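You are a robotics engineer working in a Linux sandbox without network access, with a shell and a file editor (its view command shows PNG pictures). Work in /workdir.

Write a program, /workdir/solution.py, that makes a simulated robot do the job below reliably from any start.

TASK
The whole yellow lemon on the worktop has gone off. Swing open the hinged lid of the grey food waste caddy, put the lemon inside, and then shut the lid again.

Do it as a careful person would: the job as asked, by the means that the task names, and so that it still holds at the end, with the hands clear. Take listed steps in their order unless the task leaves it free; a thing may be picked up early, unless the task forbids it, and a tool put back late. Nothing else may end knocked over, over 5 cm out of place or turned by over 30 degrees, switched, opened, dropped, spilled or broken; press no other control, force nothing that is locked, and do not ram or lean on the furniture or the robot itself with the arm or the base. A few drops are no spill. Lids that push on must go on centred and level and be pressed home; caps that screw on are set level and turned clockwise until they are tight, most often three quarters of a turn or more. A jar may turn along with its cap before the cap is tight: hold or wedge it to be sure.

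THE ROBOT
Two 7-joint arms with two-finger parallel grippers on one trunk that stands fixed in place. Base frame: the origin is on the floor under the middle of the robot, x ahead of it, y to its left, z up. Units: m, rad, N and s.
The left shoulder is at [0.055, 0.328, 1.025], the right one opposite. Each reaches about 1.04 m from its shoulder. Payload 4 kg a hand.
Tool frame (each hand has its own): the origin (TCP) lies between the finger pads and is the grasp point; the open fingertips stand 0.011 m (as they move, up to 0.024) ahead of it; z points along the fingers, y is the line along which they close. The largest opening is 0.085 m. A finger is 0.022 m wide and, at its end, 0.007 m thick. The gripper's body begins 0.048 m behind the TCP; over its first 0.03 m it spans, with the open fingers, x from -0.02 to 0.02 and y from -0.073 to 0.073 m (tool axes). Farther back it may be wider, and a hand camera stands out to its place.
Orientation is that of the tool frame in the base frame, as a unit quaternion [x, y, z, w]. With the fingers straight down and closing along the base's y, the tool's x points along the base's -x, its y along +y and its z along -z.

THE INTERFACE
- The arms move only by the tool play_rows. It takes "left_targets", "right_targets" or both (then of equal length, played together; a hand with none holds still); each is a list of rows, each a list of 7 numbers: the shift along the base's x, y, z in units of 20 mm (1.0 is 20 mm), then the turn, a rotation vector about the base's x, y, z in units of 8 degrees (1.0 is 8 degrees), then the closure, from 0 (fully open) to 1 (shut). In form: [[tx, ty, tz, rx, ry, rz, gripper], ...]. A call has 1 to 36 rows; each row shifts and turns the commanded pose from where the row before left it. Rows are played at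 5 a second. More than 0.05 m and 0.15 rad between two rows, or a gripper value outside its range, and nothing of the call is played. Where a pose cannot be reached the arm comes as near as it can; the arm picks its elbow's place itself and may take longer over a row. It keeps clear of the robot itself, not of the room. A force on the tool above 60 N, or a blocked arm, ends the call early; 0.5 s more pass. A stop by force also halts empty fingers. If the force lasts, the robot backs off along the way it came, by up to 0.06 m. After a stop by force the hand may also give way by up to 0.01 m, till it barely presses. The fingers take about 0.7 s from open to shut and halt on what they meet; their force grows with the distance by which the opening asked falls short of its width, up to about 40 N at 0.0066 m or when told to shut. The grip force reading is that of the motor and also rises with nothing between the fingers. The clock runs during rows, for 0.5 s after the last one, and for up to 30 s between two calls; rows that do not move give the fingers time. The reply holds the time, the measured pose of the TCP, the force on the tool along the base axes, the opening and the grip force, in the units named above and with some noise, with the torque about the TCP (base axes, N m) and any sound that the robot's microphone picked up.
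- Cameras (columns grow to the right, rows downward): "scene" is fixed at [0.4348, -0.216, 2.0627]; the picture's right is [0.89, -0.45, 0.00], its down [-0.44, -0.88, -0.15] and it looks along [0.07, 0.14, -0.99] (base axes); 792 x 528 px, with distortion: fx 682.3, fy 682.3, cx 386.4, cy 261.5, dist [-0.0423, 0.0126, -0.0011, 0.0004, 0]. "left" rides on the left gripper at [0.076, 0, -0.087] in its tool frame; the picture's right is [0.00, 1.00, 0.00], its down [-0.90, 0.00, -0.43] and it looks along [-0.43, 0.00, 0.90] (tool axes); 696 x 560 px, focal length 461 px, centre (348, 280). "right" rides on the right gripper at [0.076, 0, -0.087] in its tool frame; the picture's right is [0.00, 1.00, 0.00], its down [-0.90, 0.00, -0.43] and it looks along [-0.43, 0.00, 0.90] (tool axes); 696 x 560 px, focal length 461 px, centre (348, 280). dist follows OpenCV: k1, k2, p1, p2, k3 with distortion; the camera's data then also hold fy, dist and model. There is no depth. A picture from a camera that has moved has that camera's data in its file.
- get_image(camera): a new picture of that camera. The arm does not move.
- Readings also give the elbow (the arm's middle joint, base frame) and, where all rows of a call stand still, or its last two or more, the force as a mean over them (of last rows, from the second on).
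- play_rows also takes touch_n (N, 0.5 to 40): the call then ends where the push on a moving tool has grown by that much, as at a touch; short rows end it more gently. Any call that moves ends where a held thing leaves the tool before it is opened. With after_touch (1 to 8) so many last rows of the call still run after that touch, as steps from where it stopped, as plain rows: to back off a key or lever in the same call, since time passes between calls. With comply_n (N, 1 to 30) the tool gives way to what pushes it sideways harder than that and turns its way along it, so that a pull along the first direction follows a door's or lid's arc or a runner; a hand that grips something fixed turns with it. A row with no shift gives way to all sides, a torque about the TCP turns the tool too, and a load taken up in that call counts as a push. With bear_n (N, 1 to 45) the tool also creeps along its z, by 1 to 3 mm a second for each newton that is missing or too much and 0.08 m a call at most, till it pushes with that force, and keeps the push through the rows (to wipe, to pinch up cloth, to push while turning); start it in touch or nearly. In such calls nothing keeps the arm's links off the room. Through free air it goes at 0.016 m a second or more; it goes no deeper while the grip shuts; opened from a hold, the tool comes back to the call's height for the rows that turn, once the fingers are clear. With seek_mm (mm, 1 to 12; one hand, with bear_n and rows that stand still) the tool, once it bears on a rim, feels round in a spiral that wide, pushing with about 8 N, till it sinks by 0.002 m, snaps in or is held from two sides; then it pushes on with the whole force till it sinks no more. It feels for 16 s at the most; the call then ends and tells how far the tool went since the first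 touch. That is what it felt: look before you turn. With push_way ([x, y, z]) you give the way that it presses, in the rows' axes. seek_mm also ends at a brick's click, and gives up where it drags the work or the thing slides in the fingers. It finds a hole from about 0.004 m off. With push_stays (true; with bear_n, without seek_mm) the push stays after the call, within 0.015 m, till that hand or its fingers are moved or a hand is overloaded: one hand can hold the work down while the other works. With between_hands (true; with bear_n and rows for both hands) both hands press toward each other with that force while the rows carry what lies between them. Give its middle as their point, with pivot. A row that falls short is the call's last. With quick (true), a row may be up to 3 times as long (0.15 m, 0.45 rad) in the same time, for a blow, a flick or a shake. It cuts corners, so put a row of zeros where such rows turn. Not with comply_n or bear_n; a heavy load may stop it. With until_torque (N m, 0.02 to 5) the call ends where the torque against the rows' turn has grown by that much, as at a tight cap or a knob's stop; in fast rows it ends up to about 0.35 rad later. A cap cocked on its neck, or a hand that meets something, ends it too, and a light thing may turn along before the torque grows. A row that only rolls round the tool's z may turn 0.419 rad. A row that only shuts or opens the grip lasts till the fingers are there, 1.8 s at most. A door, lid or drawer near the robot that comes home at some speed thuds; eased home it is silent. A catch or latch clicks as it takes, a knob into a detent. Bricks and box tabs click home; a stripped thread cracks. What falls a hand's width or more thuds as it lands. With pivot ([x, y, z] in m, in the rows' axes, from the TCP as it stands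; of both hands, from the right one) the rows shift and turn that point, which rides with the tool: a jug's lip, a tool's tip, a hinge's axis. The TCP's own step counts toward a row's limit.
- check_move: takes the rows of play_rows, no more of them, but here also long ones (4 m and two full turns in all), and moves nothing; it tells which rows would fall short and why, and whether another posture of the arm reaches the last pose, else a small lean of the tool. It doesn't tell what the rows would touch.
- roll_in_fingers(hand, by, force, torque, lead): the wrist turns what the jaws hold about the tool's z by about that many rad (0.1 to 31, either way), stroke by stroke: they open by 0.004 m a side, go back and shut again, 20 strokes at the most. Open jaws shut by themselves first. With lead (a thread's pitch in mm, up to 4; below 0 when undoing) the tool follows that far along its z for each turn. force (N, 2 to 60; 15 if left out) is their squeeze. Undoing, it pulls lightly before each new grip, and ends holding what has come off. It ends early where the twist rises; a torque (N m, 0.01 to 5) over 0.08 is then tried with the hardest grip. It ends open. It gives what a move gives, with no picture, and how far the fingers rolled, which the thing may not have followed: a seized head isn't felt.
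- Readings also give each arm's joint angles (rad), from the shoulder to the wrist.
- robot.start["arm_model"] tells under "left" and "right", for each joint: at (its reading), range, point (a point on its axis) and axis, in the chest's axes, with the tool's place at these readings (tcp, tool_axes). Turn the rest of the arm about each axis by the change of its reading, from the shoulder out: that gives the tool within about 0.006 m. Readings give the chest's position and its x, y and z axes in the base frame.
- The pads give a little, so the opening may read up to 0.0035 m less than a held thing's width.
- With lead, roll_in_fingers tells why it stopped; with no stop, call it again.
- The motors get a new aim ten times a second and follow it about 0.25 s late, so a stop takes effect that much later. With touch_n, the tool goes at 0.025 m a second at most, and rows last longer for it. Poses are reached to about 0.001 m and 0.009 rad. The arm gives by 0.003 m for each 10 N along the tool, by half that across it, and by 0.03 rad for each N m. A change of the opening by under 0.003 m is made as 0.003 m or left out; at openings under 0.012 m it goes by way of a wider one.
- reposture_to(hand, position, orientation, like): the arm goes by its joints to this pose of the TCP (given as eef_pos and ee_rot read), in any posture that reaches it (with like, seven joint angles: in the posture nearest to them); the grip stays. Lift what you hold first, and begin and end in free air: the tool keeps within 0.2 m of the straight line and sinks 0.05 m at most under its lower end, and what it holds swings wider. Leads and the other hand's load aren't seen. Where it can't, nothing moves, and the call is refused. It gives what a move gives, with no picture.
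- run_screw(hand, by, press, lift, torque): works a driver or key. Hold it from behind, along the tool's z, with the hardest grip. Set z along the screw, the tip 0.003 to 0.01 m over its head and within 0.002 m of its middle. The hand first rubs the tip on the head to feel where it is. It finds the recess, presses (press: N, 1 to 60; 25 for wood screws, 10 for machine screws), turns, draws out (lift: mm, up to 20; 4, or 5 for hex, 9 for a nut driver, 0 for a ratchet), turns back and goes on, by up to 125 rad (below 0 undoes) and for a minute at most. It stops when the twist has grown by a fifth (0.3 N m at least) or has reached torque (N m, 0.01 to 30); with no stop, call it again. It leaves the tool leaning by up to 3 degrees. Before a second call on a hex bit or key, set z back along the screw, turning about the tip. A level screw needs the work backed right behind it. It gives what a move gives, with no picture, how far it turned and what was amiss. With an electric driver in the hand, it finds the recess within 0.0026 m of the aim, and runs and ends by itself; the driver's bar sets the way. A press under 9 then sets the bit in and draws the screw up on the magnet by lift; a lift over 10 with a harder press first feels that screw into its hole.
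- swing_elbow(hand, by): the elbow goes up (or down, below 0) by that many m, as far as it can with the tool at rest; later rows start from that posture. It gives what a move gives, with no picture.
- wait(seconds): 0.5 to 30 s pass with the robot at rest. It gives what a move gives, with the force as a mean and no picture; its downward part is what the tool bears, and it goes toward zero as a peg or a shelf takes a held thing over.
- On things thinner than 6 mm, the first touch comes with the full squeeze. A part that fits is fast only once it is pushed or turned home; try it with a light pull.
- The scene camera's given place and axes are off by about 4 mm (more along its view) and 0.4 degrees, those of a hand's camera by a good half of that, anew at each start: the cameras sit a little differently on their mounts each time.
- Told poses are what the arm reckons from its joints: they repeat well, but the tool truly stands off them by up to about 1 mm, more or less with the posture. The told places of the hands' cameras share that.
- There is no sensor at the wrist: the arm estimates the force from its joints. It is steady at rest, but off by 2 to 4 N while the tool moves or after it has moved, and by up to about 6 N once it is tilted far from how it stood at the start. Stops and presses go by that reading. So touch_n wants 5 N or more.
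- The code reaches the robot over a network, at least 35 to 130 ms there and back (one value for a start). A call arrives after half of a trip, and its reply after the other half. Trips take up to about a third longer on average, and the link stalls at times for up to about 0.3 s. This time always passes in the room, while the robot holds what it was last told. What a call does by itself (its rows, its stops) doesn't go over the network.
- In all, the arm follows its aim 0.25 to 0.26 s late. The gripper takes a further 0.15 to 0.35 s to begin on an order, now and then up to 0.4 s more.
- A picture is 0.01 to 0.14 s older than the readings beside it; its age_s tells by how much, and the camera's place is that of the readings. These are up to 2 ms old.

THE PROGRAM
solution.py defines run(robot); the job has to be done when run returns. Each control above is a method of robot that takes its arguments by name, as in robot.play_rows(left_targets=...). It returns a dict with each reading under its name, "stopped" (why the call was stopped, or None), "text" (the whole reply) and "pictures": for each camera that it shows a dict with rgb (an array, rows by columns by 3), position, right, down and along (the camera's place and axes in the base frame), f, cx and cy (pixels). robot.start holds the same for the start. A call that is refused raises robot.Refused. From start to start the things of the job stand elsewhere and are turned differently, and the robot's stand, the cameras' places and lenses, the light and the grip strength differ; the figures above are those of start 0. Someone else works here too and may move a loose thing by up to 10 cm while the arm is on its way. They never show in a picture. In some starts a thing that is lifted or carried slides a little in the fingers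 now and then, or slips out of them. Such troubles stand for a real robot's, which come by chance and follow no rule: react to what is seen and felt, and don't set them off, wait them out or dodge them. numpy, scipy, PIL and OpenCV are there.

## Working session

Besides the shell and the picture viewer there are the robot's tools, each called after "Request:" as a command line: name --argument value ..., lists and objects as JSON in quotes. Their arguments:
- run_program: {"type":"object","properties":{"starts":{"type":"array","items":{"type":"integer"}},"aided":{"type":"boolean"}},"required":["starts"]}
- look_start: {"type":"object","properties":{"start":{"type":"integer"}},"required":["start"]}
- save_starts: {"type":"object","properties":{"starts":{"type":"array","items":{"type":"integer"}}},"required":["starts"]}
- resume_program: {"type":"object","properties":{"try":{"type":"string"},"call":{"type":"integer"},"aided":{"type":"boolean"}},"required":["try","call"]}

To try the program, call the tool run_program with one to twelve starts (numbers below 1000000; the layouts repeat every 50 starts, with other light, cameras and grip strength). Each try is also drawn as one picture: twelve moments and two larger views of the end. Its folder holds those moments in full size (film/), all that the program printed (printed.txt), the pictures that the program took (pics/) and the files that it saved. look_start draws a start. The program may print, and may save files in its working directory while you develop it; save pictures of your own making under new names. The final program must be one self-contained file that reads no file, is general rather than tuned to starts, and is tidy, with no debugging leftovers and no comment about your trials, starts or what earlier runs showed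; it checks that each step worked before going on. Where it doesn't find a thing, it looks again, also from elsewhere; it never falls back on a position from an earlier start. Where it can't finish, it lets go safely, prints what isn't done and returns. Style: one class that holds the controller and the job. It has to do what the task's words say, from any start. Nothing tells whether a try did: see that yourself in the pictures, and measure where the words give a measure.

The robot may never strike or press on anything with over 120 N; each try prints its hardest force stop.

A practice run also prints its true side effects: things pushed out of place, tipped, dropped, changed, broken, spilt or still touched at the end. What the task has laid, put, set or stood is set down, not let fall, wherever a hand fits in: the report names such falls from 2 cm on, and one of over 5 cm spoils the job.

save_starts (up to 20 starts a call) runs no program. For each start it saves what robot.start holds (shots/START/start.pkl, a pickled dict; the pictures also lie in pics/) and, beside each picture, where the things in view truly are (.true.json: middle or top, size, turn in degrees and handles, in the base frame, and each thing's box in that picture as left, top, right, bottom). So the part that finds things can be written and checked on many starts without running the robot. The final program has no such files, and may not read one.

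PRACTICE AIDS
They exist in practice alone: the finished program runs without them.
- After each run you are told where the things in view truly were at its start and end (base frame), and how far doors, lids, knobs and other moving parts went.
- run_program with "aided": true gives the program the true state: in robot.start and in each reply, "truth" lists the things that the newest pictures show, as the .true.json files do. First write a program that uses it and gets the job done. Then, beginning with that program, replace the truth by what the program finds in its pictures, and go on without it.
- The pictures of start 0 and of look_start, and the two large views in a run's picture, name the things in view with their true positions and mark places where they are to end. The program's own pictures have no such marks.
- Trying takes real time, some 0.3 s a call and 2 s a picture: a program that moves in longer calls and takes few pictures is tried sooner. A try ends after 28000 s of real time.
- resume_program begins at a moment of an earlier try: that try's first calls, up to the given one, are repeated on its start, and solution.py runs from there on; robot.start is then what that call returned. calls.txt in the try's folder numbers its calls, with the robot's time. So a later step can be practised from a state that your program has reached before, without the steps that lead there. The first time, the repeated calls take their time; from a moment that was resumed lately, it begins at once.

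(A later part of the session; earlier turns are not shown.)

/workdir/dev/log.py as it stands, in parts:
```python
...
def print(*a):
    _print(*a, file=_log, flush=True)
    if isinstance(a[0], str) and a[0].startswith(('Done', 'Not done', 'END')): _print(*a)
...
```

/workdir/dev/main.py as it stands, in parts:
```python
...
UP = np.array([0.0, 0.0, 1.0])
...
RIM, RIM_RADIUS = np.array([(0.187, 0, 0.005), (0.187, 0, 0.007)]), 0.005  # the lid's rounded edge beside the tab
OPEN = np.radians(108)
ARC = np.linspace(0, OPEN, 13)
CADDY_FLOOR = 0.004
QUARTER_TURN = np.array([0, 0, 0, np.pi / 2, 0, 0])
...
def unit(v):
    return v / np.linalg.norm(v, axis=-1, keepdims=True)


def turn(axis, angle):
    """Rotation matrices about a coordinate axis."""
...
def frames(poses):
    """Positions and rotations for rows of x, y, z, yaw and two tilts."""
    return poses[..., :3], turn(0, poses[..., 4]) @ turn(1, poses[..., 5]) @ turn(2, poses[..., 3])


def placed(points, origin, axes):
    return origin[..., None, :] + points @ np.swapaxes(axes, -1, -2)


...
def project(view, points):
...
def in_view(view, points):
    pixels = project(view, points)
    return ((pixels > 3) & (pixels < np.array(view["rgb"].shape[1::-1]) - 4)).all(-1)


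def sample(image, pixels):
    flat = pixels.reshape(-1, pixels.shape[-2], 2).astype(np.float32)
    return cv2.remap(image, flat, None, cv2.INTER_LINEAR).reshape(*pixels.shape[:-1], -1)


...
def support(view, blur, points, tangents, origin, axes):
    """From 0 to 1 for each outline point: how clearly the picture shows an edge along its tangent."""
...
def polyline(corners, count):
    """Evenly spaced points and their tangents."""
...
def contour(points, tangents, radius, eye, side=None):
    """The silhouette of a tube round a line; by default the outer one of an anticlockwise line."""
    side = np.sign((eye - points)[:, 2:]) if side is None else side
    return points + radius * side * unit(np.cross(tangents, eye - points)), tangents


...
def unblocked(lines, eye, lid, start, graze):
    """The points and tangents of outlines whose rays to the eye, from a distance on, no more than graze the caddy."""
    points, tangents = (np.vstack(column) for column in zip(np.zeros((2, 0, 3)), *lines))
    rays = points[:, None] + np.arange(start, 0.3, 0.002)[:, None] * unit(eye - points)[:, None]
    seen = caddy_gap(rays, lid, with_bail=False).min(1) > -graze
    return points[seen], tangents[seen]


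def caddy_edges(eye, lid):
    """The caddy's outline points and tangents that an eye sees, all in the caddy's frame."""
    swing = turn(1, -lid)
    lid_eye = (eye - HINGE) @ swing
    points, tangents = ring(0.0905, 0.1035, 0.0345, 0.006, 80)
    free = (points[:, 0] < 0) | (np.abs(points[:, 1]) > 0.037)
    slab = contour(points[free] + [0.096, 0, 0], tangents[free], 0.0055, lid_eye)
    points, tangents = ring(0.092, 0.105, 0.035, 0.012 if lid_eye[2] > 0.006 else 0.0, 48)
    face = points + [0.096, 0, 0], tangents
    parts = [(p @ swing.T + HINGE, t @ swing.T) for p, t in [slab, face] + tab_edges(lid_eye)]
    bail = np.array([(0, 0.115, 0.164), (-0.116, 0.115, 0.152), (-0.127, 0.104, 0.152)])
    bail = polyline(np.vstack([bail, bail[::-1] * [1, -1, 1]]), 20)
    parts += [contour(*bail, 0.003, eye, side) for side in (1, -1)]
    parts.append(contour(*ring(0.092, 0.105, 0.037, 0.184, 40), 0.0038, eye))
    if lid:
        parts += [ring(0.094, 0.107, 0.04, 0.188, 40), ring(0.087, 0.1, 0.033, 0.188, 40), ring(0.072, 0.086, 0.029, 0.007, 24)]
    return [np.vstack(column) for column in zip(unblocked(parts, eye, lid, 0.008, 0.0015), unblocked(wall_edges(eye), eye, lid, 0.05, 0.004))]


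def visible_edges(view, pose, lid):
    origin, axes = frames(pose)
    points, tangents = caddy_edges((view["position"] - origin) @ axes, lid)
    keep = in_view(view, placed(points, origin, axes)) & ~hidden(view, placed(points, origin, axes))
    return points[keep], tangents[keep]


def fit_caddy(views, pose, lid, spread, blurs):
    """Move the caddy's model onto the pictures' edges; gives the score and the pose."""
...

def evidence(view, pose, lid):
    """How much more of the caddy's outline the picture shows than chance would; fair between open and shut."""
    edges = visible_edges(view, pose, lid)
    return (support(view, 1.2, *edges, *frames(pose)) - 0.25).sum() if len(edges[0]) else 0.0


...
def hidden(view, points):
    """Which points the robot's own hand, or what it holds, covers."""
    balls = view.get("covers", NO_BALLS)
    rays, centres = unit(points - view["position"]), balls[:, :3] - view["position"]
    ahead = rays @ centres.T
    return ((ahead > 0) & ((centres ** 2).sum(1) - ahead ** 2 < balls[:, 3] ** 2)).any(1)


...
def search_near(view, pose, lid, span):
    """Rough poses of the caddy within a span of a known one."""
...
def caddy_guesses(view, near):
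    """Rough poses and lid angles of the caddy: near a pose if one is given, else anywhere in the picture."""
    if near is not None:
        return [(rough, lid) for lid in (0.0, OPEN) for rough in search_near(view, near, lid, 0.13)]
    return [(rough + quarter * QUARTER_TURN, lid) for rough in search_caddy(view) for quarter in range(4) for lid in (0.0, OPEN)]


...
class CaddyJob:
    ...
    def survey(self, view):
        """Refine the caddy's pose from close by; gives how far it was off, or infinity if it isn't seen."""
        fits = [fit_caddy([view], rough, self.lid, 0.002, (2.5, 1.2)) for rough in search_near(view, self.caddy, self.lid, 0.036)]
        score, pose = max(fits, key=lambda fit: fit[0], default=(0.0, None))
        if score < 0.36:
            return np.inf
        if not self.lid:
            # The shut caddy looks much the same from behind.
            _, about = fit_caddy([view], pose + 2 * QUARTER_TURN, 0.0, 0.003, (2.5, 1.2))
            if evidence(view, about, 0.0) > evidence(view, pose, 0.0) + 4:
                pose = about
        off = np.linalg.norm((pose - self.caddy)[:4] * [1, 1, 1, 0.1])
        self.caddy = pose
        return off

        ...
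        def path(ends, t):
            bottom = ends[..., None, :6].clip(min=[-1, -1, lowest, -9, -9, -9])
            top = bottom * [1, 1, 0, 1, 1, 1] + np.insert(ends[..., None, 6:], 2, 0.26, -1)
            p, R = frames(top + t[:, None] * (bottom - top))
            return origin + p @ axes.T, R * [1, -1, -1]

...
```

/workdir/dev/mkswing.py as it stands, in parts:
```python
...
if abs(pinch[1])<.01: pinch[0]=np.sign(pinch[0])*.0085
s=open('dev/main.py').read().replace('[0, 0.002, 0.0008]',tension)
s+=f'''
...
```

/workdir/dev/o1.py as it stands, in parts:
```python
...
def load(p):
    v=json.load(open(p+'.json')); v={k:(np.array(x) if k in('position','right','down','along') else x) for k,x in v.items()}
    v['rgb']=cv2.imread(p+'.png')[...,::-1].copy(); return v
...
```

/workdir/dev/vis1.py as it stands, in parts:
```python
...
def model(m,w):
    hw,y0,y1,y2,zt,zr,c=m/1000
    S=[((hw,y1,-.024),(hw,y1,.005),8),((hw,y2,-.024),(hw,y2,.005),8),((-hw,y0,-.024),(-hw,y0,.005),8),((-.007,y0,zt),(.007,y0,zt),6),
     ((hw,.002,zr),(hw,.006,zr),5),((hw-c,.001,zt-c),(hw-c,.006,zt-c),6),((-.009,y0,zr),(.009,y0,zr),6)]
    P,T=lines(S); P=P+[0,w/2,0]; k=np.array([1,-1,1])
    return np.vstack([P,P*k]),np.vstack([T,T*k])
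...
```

View /workdir/dev/z.png

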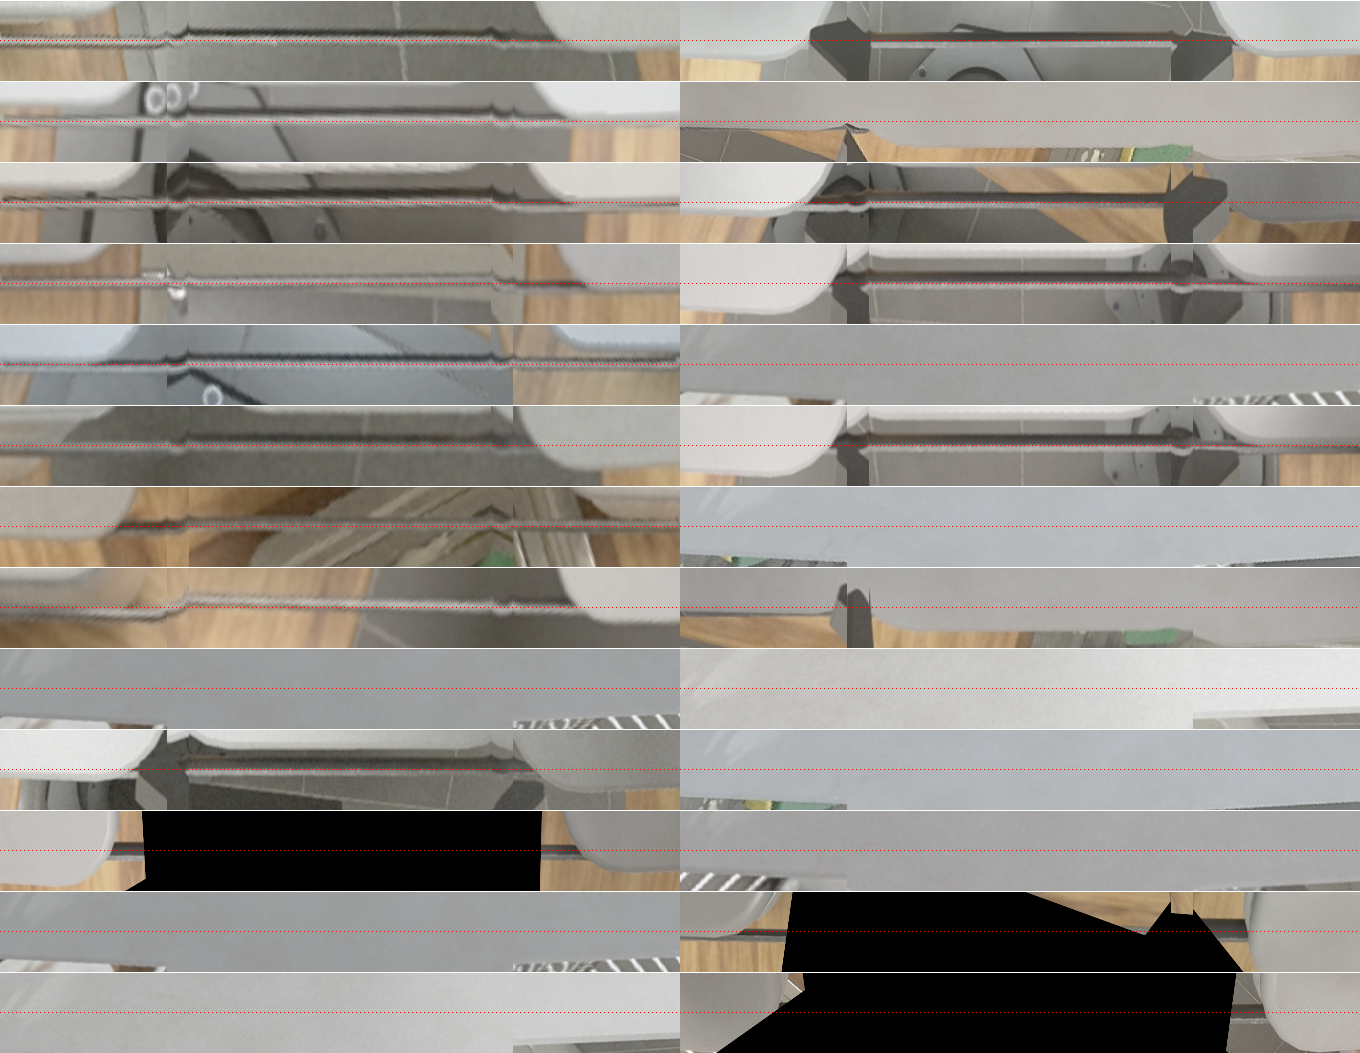

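```bash
cd /workdir && cat > dev/f5.py <<'EOF'
import sys,pickle; sys.path.insert(0,'dev'); from o1 import *
BAIL=np.array([(0,0.116,0.16),(-0.116,0.116,0.152),(-0.127,0.105,0.151)]); BAIL=np.vstack([BAIL,BAIL[::-1]*[1,-1,1]])
OFF=np.arange(-12,12.1,1)/1000
def strips(view,pose,n=40):
    origin,axes=frames(pose); eye=(view['position']-origin)@axes
    p,t=unblocked([polyline(BAIL,n)],eye,0.,.008,.0015)
    keep=in_view(view,placed(p,origin,axes))&~hidden(view,placed(p,origin,axes)); p,t=p[keep],t[keep]
    if not len(p): return np.zeros((len(OFF),0,3))
    across=unit(np.cross(t,eye-p))
    pts=p+OFF[:,None,None]*across+np.linspace(-.008,.008,9)[:,None,None,None]*t
    return np.sqrt(sample(view['rgb'],project(view,placed(pts,origin,axes))).mean(0)/255)
def score(c,mode,side,half,k,bias):
    l,r,m=c[12-side],c[12+side],c[12-half:13+half]
    if mode=='dot': d=np.sqrt(((l-m)*(r-m)).sum(-1).clip(min=0)).max(0)
    if mode=='min': d=np.linalg.norm(m-m.clip(np.minimum(l,r),np.maximum(l,r)),axis=-1).max(0)
    if mode=='dmin': d=np.linalg.norm((np.minimum(l,r)-m).clip(min=0),axis=-1).max(0)
    if mode=='gap': d=np.minimum(np.linalg.norm(l-m,axis=-1),np.linalg.norm(r-m,axis=-1)).max(0)
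    return (d*d/(d*d+k*k)-bias).sum()
if __name__=='__main__':
    R=pickle.load(open('dev/f1.pkl','rb')); R=[r for r in R if '007' in r[0].split('/')[-1]]
    H=pickle.load(open('/tmp/f3.pkl','rb'))
    A=[(r[1],[strips(load(r[0][:-4]),q) for q in r[2]]) for r in R]
    B=[(h[0][5:-10],[strips(h[4],q) for q in h[2]]) for h in H]
    pickle.dump((A,B),open('/tmp/f5.pkl','wb'))
    for mode in ('dot','min','dmin','gap'):
      for side,half in ((7,3),(8,3),(8,4),(10,4)):
        for k in (.04,.08,.12):
            o=[]
            for D in (A,B):
                S=np.array([[score(c,mode,side,half,k,.3) for c in d[1]] for d in D]); m=S[:,0]-S[:,1]; i=np.argsort(m)
                o.append('%5.1f %5.1f %5.1f med %5.1f (%s)'%(*m[i[[0,1,5]]],np.median(m),D[i[0]][0]))
            print(mode,side,half,k,*o,sep=' | ')
EOF
OMP_NUM_THREADS=1 python dev/f5.py
```

```text
dot | 7 | 3 | 0.04 |  14.6  16.1  17.1 med  25.4 (226) |  -6.4  -5.8  -2.1 med   2.8 (046_start49)
dot | 7 | 3 | 0.08 |  13.2  14.8  17.0 med  25.4 (196) |  -4.9  -4.4  -1.1 med   4.1 (046_start49)
dot | 7 | 3 | 0.12 |   9.5  12.9  14.4 med  23.5 (196) |  -3.6  -3.3  -0.3 med   4.6 (046_start49)
dot | 8 | 3 | 0.04 |  13.0  13.3  14.9 med  24.3 (226) |  -6.2  -5.3  -2.2 med   2.9 (046_start49)
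dot | 8 | 3 | 0.08 |  11.0  13.6  16.7 med  24.7 (196) |  -4.7  -4.0  -1.0 med   3.8 (046_start49)
dot | 8 | 3 | 0.12 |   8.1  11.9  14.6 med  23.3 (196) |  -3.5  -3.0  -0.6 med   4.5 (046_start49)
dot | 8 | 4 | 0.04 |  10.7  12.9  14.5 med  24.0 (226) |  -4.6  -3.3  -2.2 med   2.8 (046_start8)
dot | 8 | 4 | 0.08 |  10.6  13.5  16.9 med  24.7 (196) |  -3.4  -2.7  -1.0 med   3.8 (046_start49)
dot | 8 | 4 | 0.12 |   7.4  11.8  14.8 med  23.4 (196) |  -2.8  -2.4  -0.7 med   4.4 (046_start49)
dot | 10 | 4 | 0.04 |   7.0   9.6  12.0 med  22.2 (196) |  -3.9  -3.4  -2.5 med   2.8 (034_start103)
dot | 10 | 4 | 0.08 |   5.3  11.9  14.6 med  23.3 (196) |  -2.8  -2.1  -0.8 med   3.6 (046_start49)
dot | 10 | 4 | 0.12 |   3.3  11.5  13.6 med  22.5 (196) |  -2.3  -1.8  -0.3 med   4.3 (046_start49)
min | 7 | 3 | 0.04 |  15.4  16.1  19.5 med  26.6 (196) |  -5.4  -3.3  -2.0 med   3.7 (046_start49)
min | 7 | 3 | 0.08 |  11.9  14.8  16.2 med  25.2 (196) |  -3.2  -2.2  -0.5 med   4.8 (046_start49)
min | 7 | 3 | 0.12 |   8.5  10.7  12.8 med  22.8 (196) |  -1.8  -1.6  -0.3 med   5.2 (046_start49)
min | 8 | 3 | 0.04 |  12.8  14.5  17.3 med  25.8 (196) |  -5.4  -2.9  -1.4 med   3.5 (046_start49)
min | 8 | 3 | 0.08 |  10.5  14.5  16.0 med  25.1 (196) |  -3.3  -2.1  -0.4 med   4.8 (046_start49)
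min | 8 | 3 | 0.12 |   7.8  10.8  12.5 med  22.8 (196) |  -1.9  -1.6   0.2 med   5.2 (046_start49)
min | 8 | 4 | 0.04 |  11.7  13.0  16.6 med  25.7 (196) |  -5.3  -3.2  -1.6 med   3.2 (046_start49)
min | 8 | 4 | 0.08 |   9.1  14.3  15.7 med  25.5 (196) |  -3.5  -2.2  -0.6 med   4.7 (046_start49)
min | 8 | 4 | 0.12 |   6.4  10.7  13.0 med  23.3 (196) |  -2.1  -1.6  -0.3 med   5.1 (046_start49)
min | 10 | 4 | 0.04 |   6.5  11.3  14.5 med  24.2 (196) |  -4.9  -2.6  -1.7 med   3.2 (046_start49)
min | 10 | 4 | 0.08 |   5.1  12.5  14.2 med  24.4 (196) |  -3.0  -1.9  -0.3 med   4.7 (046_start49)
min | 10 | 4 | 0.12 |   3.6  10.3  12.5 med  22.6 (196) |  -1.6  -1.4   0.2 med   5.2 (046_start49)
dmin | 7 | 3 | 0.04 |   5.6   6.4  12.2 med  25.1 (266) |  -4.0  -2.0  -0.3 med   4.5 (046_start49)
dmin | 7 | 3 | 0.08 |   3.5   6.7   9.7 med  23.4 (4) |  -2.6  -1.2   0.4 med   4.8 (046_start49)
dmin | 7 | 3 | 0.12 |   2.1   5.2   8.3 med  19.6 (4) |  -1.5  -0.7   0.5 med   4.4 (046_start49)
dmin | 8 | 3 | 0.04 |  10.4  10.5  13.0 med  25.1 (184) |  -3.9  -1.3   0.0 med   4.8 (046_start49)
dmin | 8 | 3 | 0.08 |   6.7   7.6  10.7 med  23.6 (4) |  -2.4  -0.3   0.6 med   4.9 (046_start49)
dmin | 8 | 3 | 0.12 |   4.2   5.8   8.1 med  19.7 (4) |  -1.3  -0.3   0.5 med   4.5 (046_start49)
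dmin | 8 | 4 | 0.04 |  11.9  12.1  14.6 med  25.5 (15) |  -4.1  -1.3  -0.3 med   4.7 (046_start49)
dmin | 8 | 4 | 0.08 |   8.7   9.6  10.9 med  23.8 (329) |  -2.7  -0.4   0.3 med   5.1 (046_start49)
dmin | 8 | 4 | 0.12 |   6.4   6.7   8.1 med  20.6 (329) |  -1.5  -0.3   0.5 med   5.5 (046_start49)
dmin | 10 | 4 | 0.04 |   6.6  10.7  13.8 med  23.9 (196) |  -3.8  -1.6   0.0 med   4.7 (046_start49)
dmin | 10 | 4 | 0.08 |   7.8   8.9  11.1 med  23.0 (196) |  -2.2  -0.7   0.3 med   5.1 (046_start49)
dmin | 10 | 4 | 0.12 |   6.4   7.1   7.9 med  20.1 (329) |  -1.1  -0.3   0.5 med   5.3 (046_start49)
gap | 7 | 3 | 0.04 |   5.8   7.5   9.9 med  17.4 (226) |  -4.5  -4.1  -3.2 med   0.4 (046_start7)
gap | 7 | 3 | 0.08 |   7.8   9.1  12.2 med  21.1 (196) |  -2.8  -2.3  -0.9 med   2.6 (046_start7)
gap | 7 | 3 | 0.12 |   5.8   7.3  11.2 med  19.9 (196) |  -1.8  -1.7  -0.4 med   3.5 (053_start314)
gap | 8 | 3 | 0.04 |   5.4   7.5   9.2 med  16.8 (226) |  -5.0  -4.7  -4.0 med   0.4 (034_start103)
gap | 8 | 3 | 0.08 |   7.9   9.6  12.4 med  20.6 (196) |  -2.9  -2.5  -1.2 med   2.2 (046_start7)
gap | 8 | 3 | 0.12 |   6.2   7.9  10.5 med  19.4 (196) |  -2.0  -1.8  -0.3 med   3.0 (033_start149)
gap | 8 | 4 | 0.04 |   4.7   6.1   8.1 med  16.0 (226) |  -5.3  -5.0  -4.4 med   0.1 (034_start103)
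gap | 8 | 4 | 0.08 |   7.2   9.5  10.3 med  20.3 (196) |  -3.0  -2.5  -1.3 med   1.8 (046_start7)
gap | 8 | 4 | 0.12 |   5.5   8.0  10.6 med  19.8 (196) |  -2.0  -1.8  -0.5 med   2.7 (033_start149)
gap | 10 | 4 | 0.04 |   4.5   5.4   7.2 med  14.8 (226) |  -8.9  -6.7  -4.8 med  -0.5 (034_start103)
gap | 10 | 4 | 0.08 |   5.3   8.5  10.6 med  18.9 (196) |  -3.2  -2.9  -2.0 med   1.3 (046_start7)
gap | 10 | 4 | 0.12 |   3.9   7.5   9.9 med  18.7 (196) |  -2.1  -1.9  -0.9 med   2.3 (046_start7)
```

```bash
cd /workdir && cp dev/main.py dev/main_v12.py && python - <<'EOF'
p='dev/main.py'; s=open(p).read()
def rep(a,b):
    global s
    assert s.count(a)==1,(a,s.count(a)); s=s.replace(a,b)
rep('''OPEN = np.radians(108)
''','''BAIL = np.array([(0, 116, 160), (-116, 116, 152), (-127, 105, 151), (-127, -105, 151), (-116, -116, 152), (0, -116, 160)]) / 1000
OPEN = np.radians(108)
''')
rep('''    bail = np.array([(0, 0.115, 0.164), (-0.116, 0.115, 0.152), (-0.127, 0.104, 0.152)])
    bail = polyline(np.vstack([bail, bail[::-1] * [1, -1, 1]]), 20)
    parts += [contour(*bail, 0.003, eye, side) for side in (1, -1)]
''','''    parts += [contour(*polyline(BAIL, 20), 0.003, eye, side) for side in (1, -1)]
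''')
rep('''def visible_edges(view, pose, lid):
    origin, axes = frames(pose)
    points, tangents = caddy_edges((view["position"] - origin) @ axes, lid)
''','''def bail_line(eye, lid):
    """The middle line of the folded carrying handle, as far as an eye sees it."""
    return unblocked([polyline(BAIL, 40)], eye, lid, 0.008, 0.0015)


def visible_edges(view, pose, lid, model=caddy_edges):
    origin, axes = frames(pose)
    points, tangents = model((view["position"] - origin) @ axes, lid)
''')
rep('''def evidence(view, pose, lid):
    """How much more of the caddy's outline the picture shows than chance would; fair between open and shut."""
    edges = visible_edges(view, pose, lid)
    return (support(view, 1.2, *edges, *frames(pose)) - 0.25).sum() if len(edges[0]) else 0.0
''','''def bail_evidence(view, pose, lid):
    """How well the picture shows the carrying handle: a thin band, lighter or darker than both its sides."""
    (points, tangents), (origin, axes) = visible_edges(view, pose, lid, bail_line), frames(pose)
    if not len(points):
        return 0.0
    across = unit(np.cross(tangents, (view["position"] - origin) @ axes - points))
    spots = (points + np.array([-7, 7, -3, -2, -1, 0, 1, 2, 3])[:, None, None] / 1000 * across
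             + np.linspace(-0.008, 0.008, 9)[:, None, None, None] * tangents)
    colours = np.sqrt(sample(view["rgb"], project(view, placed(spots, origin, axes))).mean(0) / 255)
    sides, band = colours[:2], colours[2:]
    contrast = ((band - band.clip(sides.min(0), sides.max(0))) ** 2).sum(-1).max(0)
    return (contrast / (contrast + 0.0036) - 0.3).sum()


def evidence(view, pose, lid):
    """How much more of the caddy the picture shows than chance would; fair between open and shut."""
    edges = visible_edges(view, pose, lid)
    outline = (support(view, 1.2, *edges, *frames(pose)) - 0.25).sum() if len(edges[0]) else 0.0
    # By its outline alone the shut caddy looks much the same from behind.
    return outline + bail_evidence(view, pose, lid)
''')
rep('''        return [(rough, lid) for lid in (0.0, OPEN) for rough in search_near(view, near, lid, 0.13)]
''','''        states = (near, 0.0), (near + 2 * QUARTER_TURN, 0.0), (near, OPEN)
        return [(rough, lid) for pose, lid in states for rough in search_near(view, pose, lid, 0.13)]
''')
rep('''            # The shut caddy looks much the same from behind.
            _, about''','''            _, about''')
rep('evidence(view, pose, 0.0) + 4:','evidence(view, pose, 0.0) + 10:')
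open(p,'w').write(s)
EOF
cat > dev/f6.py <<'EOF'
import sys,pickle; sys.path.insert(0,'dev'); from o1 import *
from multiprocessing import Pool
def one(a):
    v,P,name=a
    if isinstance(v,str): v=load(v)
    P=[fit_caddy([v],q,0,.003,(2.5,1.2))[1] for q in P]
    return name,[evidence(v,q,0.) for q in P],[bail_evidence(v,q,0.) for q in P]
if __name__=='__main__':
    R=pickle.load(open('dev/f1.pkl','rb')); R=[(r[0][:-4],r[2],r[0]) for r in R if '007' in r[0].split('/')[-1]]
    H=pickle.load(open('/tmp/f3.pkl','rb')); H=[(h[4],h[2],h[0]) for h in H]
    d='runs/056_start365/pics/'; T=np.array([.555,-.264,.9,np.radians(22-90),0,0])
    W=[(d+n,[T,T+2*QUARTER_TURN],n) for n in ('010_right','012_right','023_right','025_right','049_right','096_left','099_left')]
    for D in (R,H,W):
        with Pool(2) as P: O=P.map(one,D)
        O.sort(key=lambda o:o[1][0]-o[1][1]); print('n',len(O),'min true',min(o[1][0] for o in O))
        for o in O[:7]: print(o[0],np.round(o[1],1),np.round(o[2],1))
EOF
OMP_NUM_THREADS=1 python dev/f6.py
```

```text
n 146 min true 77.22258534783549
runs/047_start49/pics/007_scene.png [93.4 78.2] [13.3 -2.6]
runs/056_start365/pics/007_scene.png [86.1 63.7] [15.2 -7.3]
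runs/049_start309/pics/007_scene.png [90.5 67. ] [17.1 -4.8]
runs/034_start196/pics/007_scene.png [102.8  79. ] [17.3  2.8]
runs/033_start146/pics/007_scene.png [93.5 66.6] [20.8 -0.4]
runs/049_start305/pics/007_scene.png [87.1 59.8] [15.5 -5.5]
runs/038_start134/pics/007_scene.png [78.5 50.3] [11.1 -8.5]
n 155 min true 28.408790024581464
runs/055_start16/views.pkl [42.6 43. ] [3.1 0. ]
runs/055_start31/views.pkl [33.7 33.5] [1.3 0. ]
runs/055_start31/views.pkl [37.2 36.8] [1.4 0. ]
runs/038_start23/views.pkl [41.1 39.5] [ 0.  -0.5]
runs/031_start134/views.pkl [35.2 33.4] [ 0.  -0.2]
runs/038_start184/views.pkl [32.8 31. ] [ 0.  -0.4]
runs/033_start134/views.pkl [34.6 32.1] [ 0.  -0.4]
n 7 min true 33.0559759212401
099_left [78.4 82.9] [2.6 0. ]
012_right [33.1 30.6] [6.5 0. ]
023_right [39.2 36.2] [3.9 0. ]
010_right [39.6 36.5] [3.7 0. ]
025_right [34.1 29. ] [6.2 0. ]
096_left [41.1 34.8] [4.6 0. ]
049_right [55.  43.3] [13.2  0. ]
```

```bash
cd /workdir && cat > dev/f7.py <<'EOF'
import sys,pickle,glob,re; sys.path.insert(0,'dev'); from o1 import *
from multiprocessing import Pool
L=pickle.load(open('dev/layouts.pkl','rb'))
def judge(v,near,T,lid,name):
    fits=[(v,fit_caddy([v],r,l,.008,(3,1.5,.8))[1],l) for r,l in caddy_guesses(v,near)]
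    E=np.array([evidence(*f) for f in fits])
    good=np.array([np.linalg.norm(f[1][:2]-T[:2])<.025 and np.cos(f[1][3]-T[3])>.98 and (f[2]>0)==lid for f in fits])
    return name,E[good].max() if good.any() else -99,E[~good].max() if (~good).any() else 0,lid
def first(p):
    s=int(re.search(r'start(\d+)',p).group(1)); return [judge(load(p[:-4]),None,L[s%50][0],False,p)]
def later(p):
    out=[]
    for w in pickle.load(open(p,'rb')):
        c,l=w['truth'].get('food waste caddy'),w['truth'].get('food waste caddy lid')
        if w['camera']!='scene' or w['caddy'] is None or not(c and l) or 3<l['now']<100: continue
        T=np.array([*c['centre'][:2],.9,np.radians(c['yaw']-90),0,0])
        out.append(judge(dict(w['view']),w['caddy'],T,l['now']>50,'%s %.0f'%(p,w['t'])))
    return out
if __name__=='__main__':
    R=pickle.load(open('dev/f1.pkl','rb')); ps=[r[0] for r in R if '007' in r[0].split('/')[-1]]
    for f,D in ((later,sorted(glob.glob('runs/*/views.pkl'))[-50:]),(first,ps)):
        with Pool(2) as P: O=sum(P.map(f,D,1),[])
        O.sort(key=lambda o:o[1]-o[2]); print('n',len(O),'min true',min(o[1] for o in O),flush=True)
        for o in O[:7]: print(o[0],np.round(o[1:],1),flush=True)
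EOF
time OMP_NUM_THREADS=1 python dev/f7.py
```

```text
n 125 min true 76.68698955429927
runs/047_start49/views.pkl 322 [91.9 80.3  0. ]
runs/046_start49/views.pkl 44 [89.6 77.7  0. ]
runs/046_start49/views.pkl 253 [92.8 77.7  0. ]
runs/038_start134/views.pkl 81 [93.9 69.4  1. ]
runs/038_start134/views.pkl 198 [76.7 50.8  0. ]
runs/036_start96/views.pkl 177 [103.7  77.5   0. ]
runs/046_start96/views.pkl 178 [107.5  80.3   0. ]
Still running in the background as job /tmp/bash_jobs.1000/d4b7cacd11de (pid 14488).
```

```bash
cd /workdir && cat > dev/f8.py <<'EOF'
# tab error of the last confirm before contact: old and new handle model
import sys,pickle,glob,importlib; sys.path.insert(0,'dev'); import numpy as np
import main as new, main_v12 as old
np.set_printoptions(precision=2,suppress=True)
E={'old':[],'new':[]}
for p in sorted(glob.glob('runs/05[3-5]*/views.pkl')):
    W=pickle.load(open(p,'rb')); run=[]
    for w in W+[None]:
        if w and w['why']=='reach_tab': run.append(w); continue
        if len(run)>=5:
            z=run[-2]; c,l=z['truth']['food waste caddy'],z['truth']['food waste caddy lid']
            for k,m in (('old',old),('new',new)):
                P=m.fit_caddy([dict(run[i]['view']) for i in (0,1,-2)],z['caddy'],z['lid'],.0015,(2.5,1.2))[1]
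                o,A=m.frames(P); Lx=A@m.turn(1,-z['lid'])
                E[k].append(np.r_[(o+A@m.HINGE+Lx@[.1965,0,.004]-l['handles'][0])@Lx*1000,z['lid']>0])
        run=[]
for k,e in E.items():
    e=np.array(e)
    for lid in (0,1):
        s=e[e[:,3]==lid,:3]; print(k,lid,len(s),s.mean(0),s.std(0),np.abs(s).max(0))
EOF
OMP_NUM_THREADS=1 python dev/f8.py; cat /tmp/bash_jobs.1000/d4b7cacd11de/stdout
```

```text
old 0 21 [3.6  5.47 0.83] [16.97 16.34  0.86] [78.24 66.83  2.32]
old 1 22 [-1.04 -0.05 -0.07] [1.02 0.84 0.95] [2.68 2.29 2.67]
new 0 21 [3.63 5.44 0.81] [16.94 16.35  0.83] [78.14 66.78  2.3 ]
new 1 22 [-1.07  0.03 -0.1 ] [0.99 0.81 0.94] [2.76 2.27 2.63]
n 125 min true 76.68698955429927
runs/047_start49/views.pkl 322 [91.9 80.3  0. ]
runs/046_start49/views.pkl 44 [89.6 77.7  0. ]
runs/046_start49/views.pkl 253 [92.8 77.7  0. ]
runs/038_start134/views.pkl 81 [93.9 69.4  1. ]
runs/038_start134/views.pkl 198 [76.7 50.8  0. ]
runs/036_start96/views.pkl 177 [103.7  77.5   0. ]
runs/046_start96/views.pkl 178 [107.5  80.3   0. ]
```

```bash
cd /workdir && cat /tmp/bash_jobs.1000/d4b7cacd11de/stdout /tmp/bash_jobs.1000/d4b7cacd11de/stderr; cat > dev/f9.py <<'EOF'
import sys,pickle; sys.path.insert(0,'dev'); from o1 import *
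W=[w for w in pickle.load(open('runs/046_start49/views.pkl','rb')) if w['camera']=='scene']
w=W[1]; v=dict(w['view']); print(w['t'],w['caddy'])
fits=[(v,fit_caddy([v],r,l,.008,(3,1.5,.8))[1],l) for r,l in caddy_guesses(v,w['caddy'])]
fits.sort(key=lambda f:-evidence(*f))
for f in fits: print('%.1f %.1f'%(evidence(*f),bail_evidence(*f)),f[1],f[2])
ims=[]
for f in (fits[0],[f for f in fits if np.cos(f[1][3]-fits[0][1][3])<0 or f[2]][0]):
    c=project(v,f[1][:3]+.19*UP).astype(int); off=c-[87,70]
    im=cv2.resize(v['rgb'][off[1]:off[1]+140,off[0]:off[0]+174,::-1],None,fx=4,fy=4,interpolation=cv2.INTER_CUBIC)
    e=visible_edges(*f); s=support(v,1.2,*e,*frames(f[1]))
    for q,x in zip(project(v,placed(e[0],*frames(f[1]))),s): cv2.circle(im,tuple(int(a) for a in (q-off+.375)*4),2,(0,int(255*min(1,2*x)),int(255*(1-min(1,2*x)))),-1)
    ims.append(im)
cv2.imwrite('dev/z.png',np.hstack(ims))
EOF
OMP_NUM_THREADS=1 python dev/f9.py
```

```text
n 125 min true 76.68698955429927
runs/047_start49/views.pkl 322 [91.9 80.3  0. ]
runs/046_start49/views.pkl 44 [89.6 77.7  0. ]
runs/046_start49/views.pkl 253 [92.8 77.7  0. ]
runs/038_start134/views.pkl 81 [93.9 69.4  1. ]
runs/038_start134/views.pkl 198 [76.7 50.8  0. ]
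runs/036_start96/views.pkl 177 [103.7  77.5   0. ]
runs/046_start96/views.pkl 178 [107.5  80.3   0. ]
n 146 min true 71.50299060540877
runs/047_start49/pics/007_scene.png [89.  77.3  0. ]
runs/056_start365/pics/007_scene.png [86.4 64.   0. ]
runs/034_start196/pics/007_scene.png [102.2  78.6   0. ]
runs/049_start309/pics/007_scene.png [90.4 66.7  0. ]
runs/024_start4/pics/007_scene.png [71.5 47.   0. ]
runs/054_start73/pics/007_scene.png [95.  68.2  0. ]
runs/033_start146/pics/007_scene.png [92.6 65.4  0. ]

real	10m38.870s
user	19m55.313s
sys	0m39.179s
43.7 [ 0.643 -0.34   0.9    4.738 -0.001  0.003]
89.7 13.6 [ 0.65  -0.342  0.9    4.733 -0.     0.   ] 0.0
89.6 13.6 [ 0.65  -0.342  0.9    4.733 -0.    -0.   ] 0.0
89.6 13.6 [ 0.65  -0.342  0.9    4.733  0.001 -0.   ] 0.0
89.3 13.7 [ 0.65  -0.342  0.9    4.733  0.    -0.001] 0.0
77.8 -2.3 [ 0.649 -0.341  0.9    7.843 -0.001  0.   ] 0.0
77.8 -2.3 [ 0.649 -0.342  0.9    7.843 -0.001  0.   ] 0.0
77.8 -2.3 [ 0.649 -0.342  0.9    7.842 -0.001 -0.   ] 0.0
77.6 -2.4 [ 0.649 -0.341  0.9    7.843 -0.001  0.   ] 0.0
24.9 -2.2 [ 0.653 -0.358  0.9    4.72   0.002  0.   ] 1.8849555921538759
24.7 -2.3 [ 0.653 -0.358  0.9    4.722  0.002  0.   ] 1.8849555921538759
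23.4 -1.1 [ 0.65  -0.356  0.9    4.625  0.002 -0.001] 1.8849555921538759
14.0 -6.5 [ 0.649 -0.305  0.9    4.737  0.003 -0.001] 1.8849555921538759
```

View /workdir/dev/z.png

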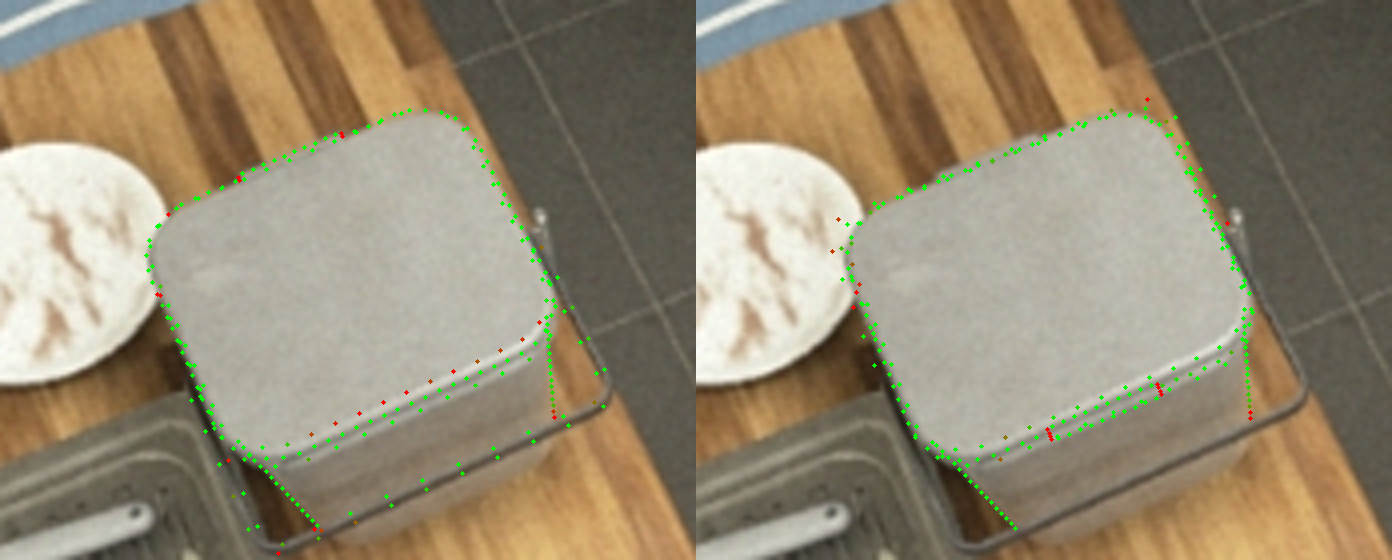

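```bash
cd /workdir && cp dev/main.py dev/main_v13.py && cp dev/main.py solution.py && python -m pyflakes solution.py; diff dev/main_v12.py solution.py
```

```text
23a24
> BAIL = np.array([(0, 116, 160), (-116, 116, 152), (-127, 105, 151), (-127, -105, 151), (-116, -116, 152), (0, -116, 160)]) / 1000
294,296c295
<     bail = np.array([(0, 0.115, 0.164), (-0.116, 0.115, 0.152), (-0.127, 0.104, 0.152)])
<     bail = polyline(np.vstack([bail, bail[::-1] * [1, -1, 1]]), 20)
<     parts += [contour(*bail, 0.003, eye, side) for side in (1, -1)]
---
>     parts += [contour(*polyline(BAIL, 20), 0.003, eye, side) for side in (1, -1)]
303c302,307
< def visible_edges(view, pose, lid):
---
> def bail_line(eye, lid):
>     """The middle line of the folded carrying handle, as far as an eye sees it."""
>     return unblocked([polyline(BAIL, 40)], eye, lid, 0.008, 0.0015)
> 
> 
> def visible_edges(view, pose, lid, model=caddy_edges):
305c309
<     points, tangents = caddy_edges((view["position"] - origin) @ axes, lid)
---
>     points, tangents = model((view["position"] - origin) @ axes, lid)
327a332,345
> def bail_evidence(view, pose, lid):
>     """How well the picture shows the carrying handle: a thin band, lighter or darker than both its sides."""
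>     (points, tangents), (origin, axes) = visible_edges(view, pose, lid, bail_line), frames(pose)
>     if not len(points):
>         return 0.0
>     across = unit(np.cross(tangents, (view["position"] - origin) @ axes - points))
>     spots = (points + np.array([-7, 7, -3, -2, -1, 0, 1, 2, 3])[:, None, None] / 1000 * across
>              + np.linspace(-0.008, 0.008, 9)[:, None, None, None] * tangents)
>     colours = np.sqrt(sample(view["rgb"], project(view, placed(spots, origin, axes))).mean(0) / 255)
>     sides, band = colours[:2], colours[2:]
>     contrast = ((band - band.clip(sides.min(0), sides.max(0))) ** 2).sum(-1).max(0)
>     return (contrast / (contrast + 0.0036) - 0.3).sum()
> 
> 
329c347
<     """How much more of the caddy's outline the picture shows than chance would; fair between open and shut."""
---
>     """How much more of the caddy the picture shows than chance would; fair between open and shut."""
331c349,351
<     return (support(view, 1.2, *edges, *frames(pose)) - 0.25).sum() if len(edges[0]) else 0.0
---
>     outline = (support(view, 1.2, *edges, *frames(pose)) - 0.25).sum() if len(edges[0]) else 0.0
>     # By its outline alone the shut caddy looks much the same from behind.
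>     return outline + bail_evidence(view, pose, lid)
393c413,414
<         return [(rough, lid) for lid in (0.0, OPEN) for rough in search_near(view, near, lid, 0.13)]
---
>         states = (near, 0.0), (near + 2 * QUARTER_TURN, 0.0), (near, OPEN)
>         return [(rough, lid) for pose, lid in states for rough in search_near(view, pose, lid, 0.13)]
639d659
<             # The shut caddy looks much the same from behind.
641c661
<             if evidence(view, about, 0.0) > evidence(view, pose, 0.0) + 4:
---
>             if evidence(view, about, 0.0) > evidence(view, pose, 0.0) + 10:
python3.13: No module named pyflakes
```

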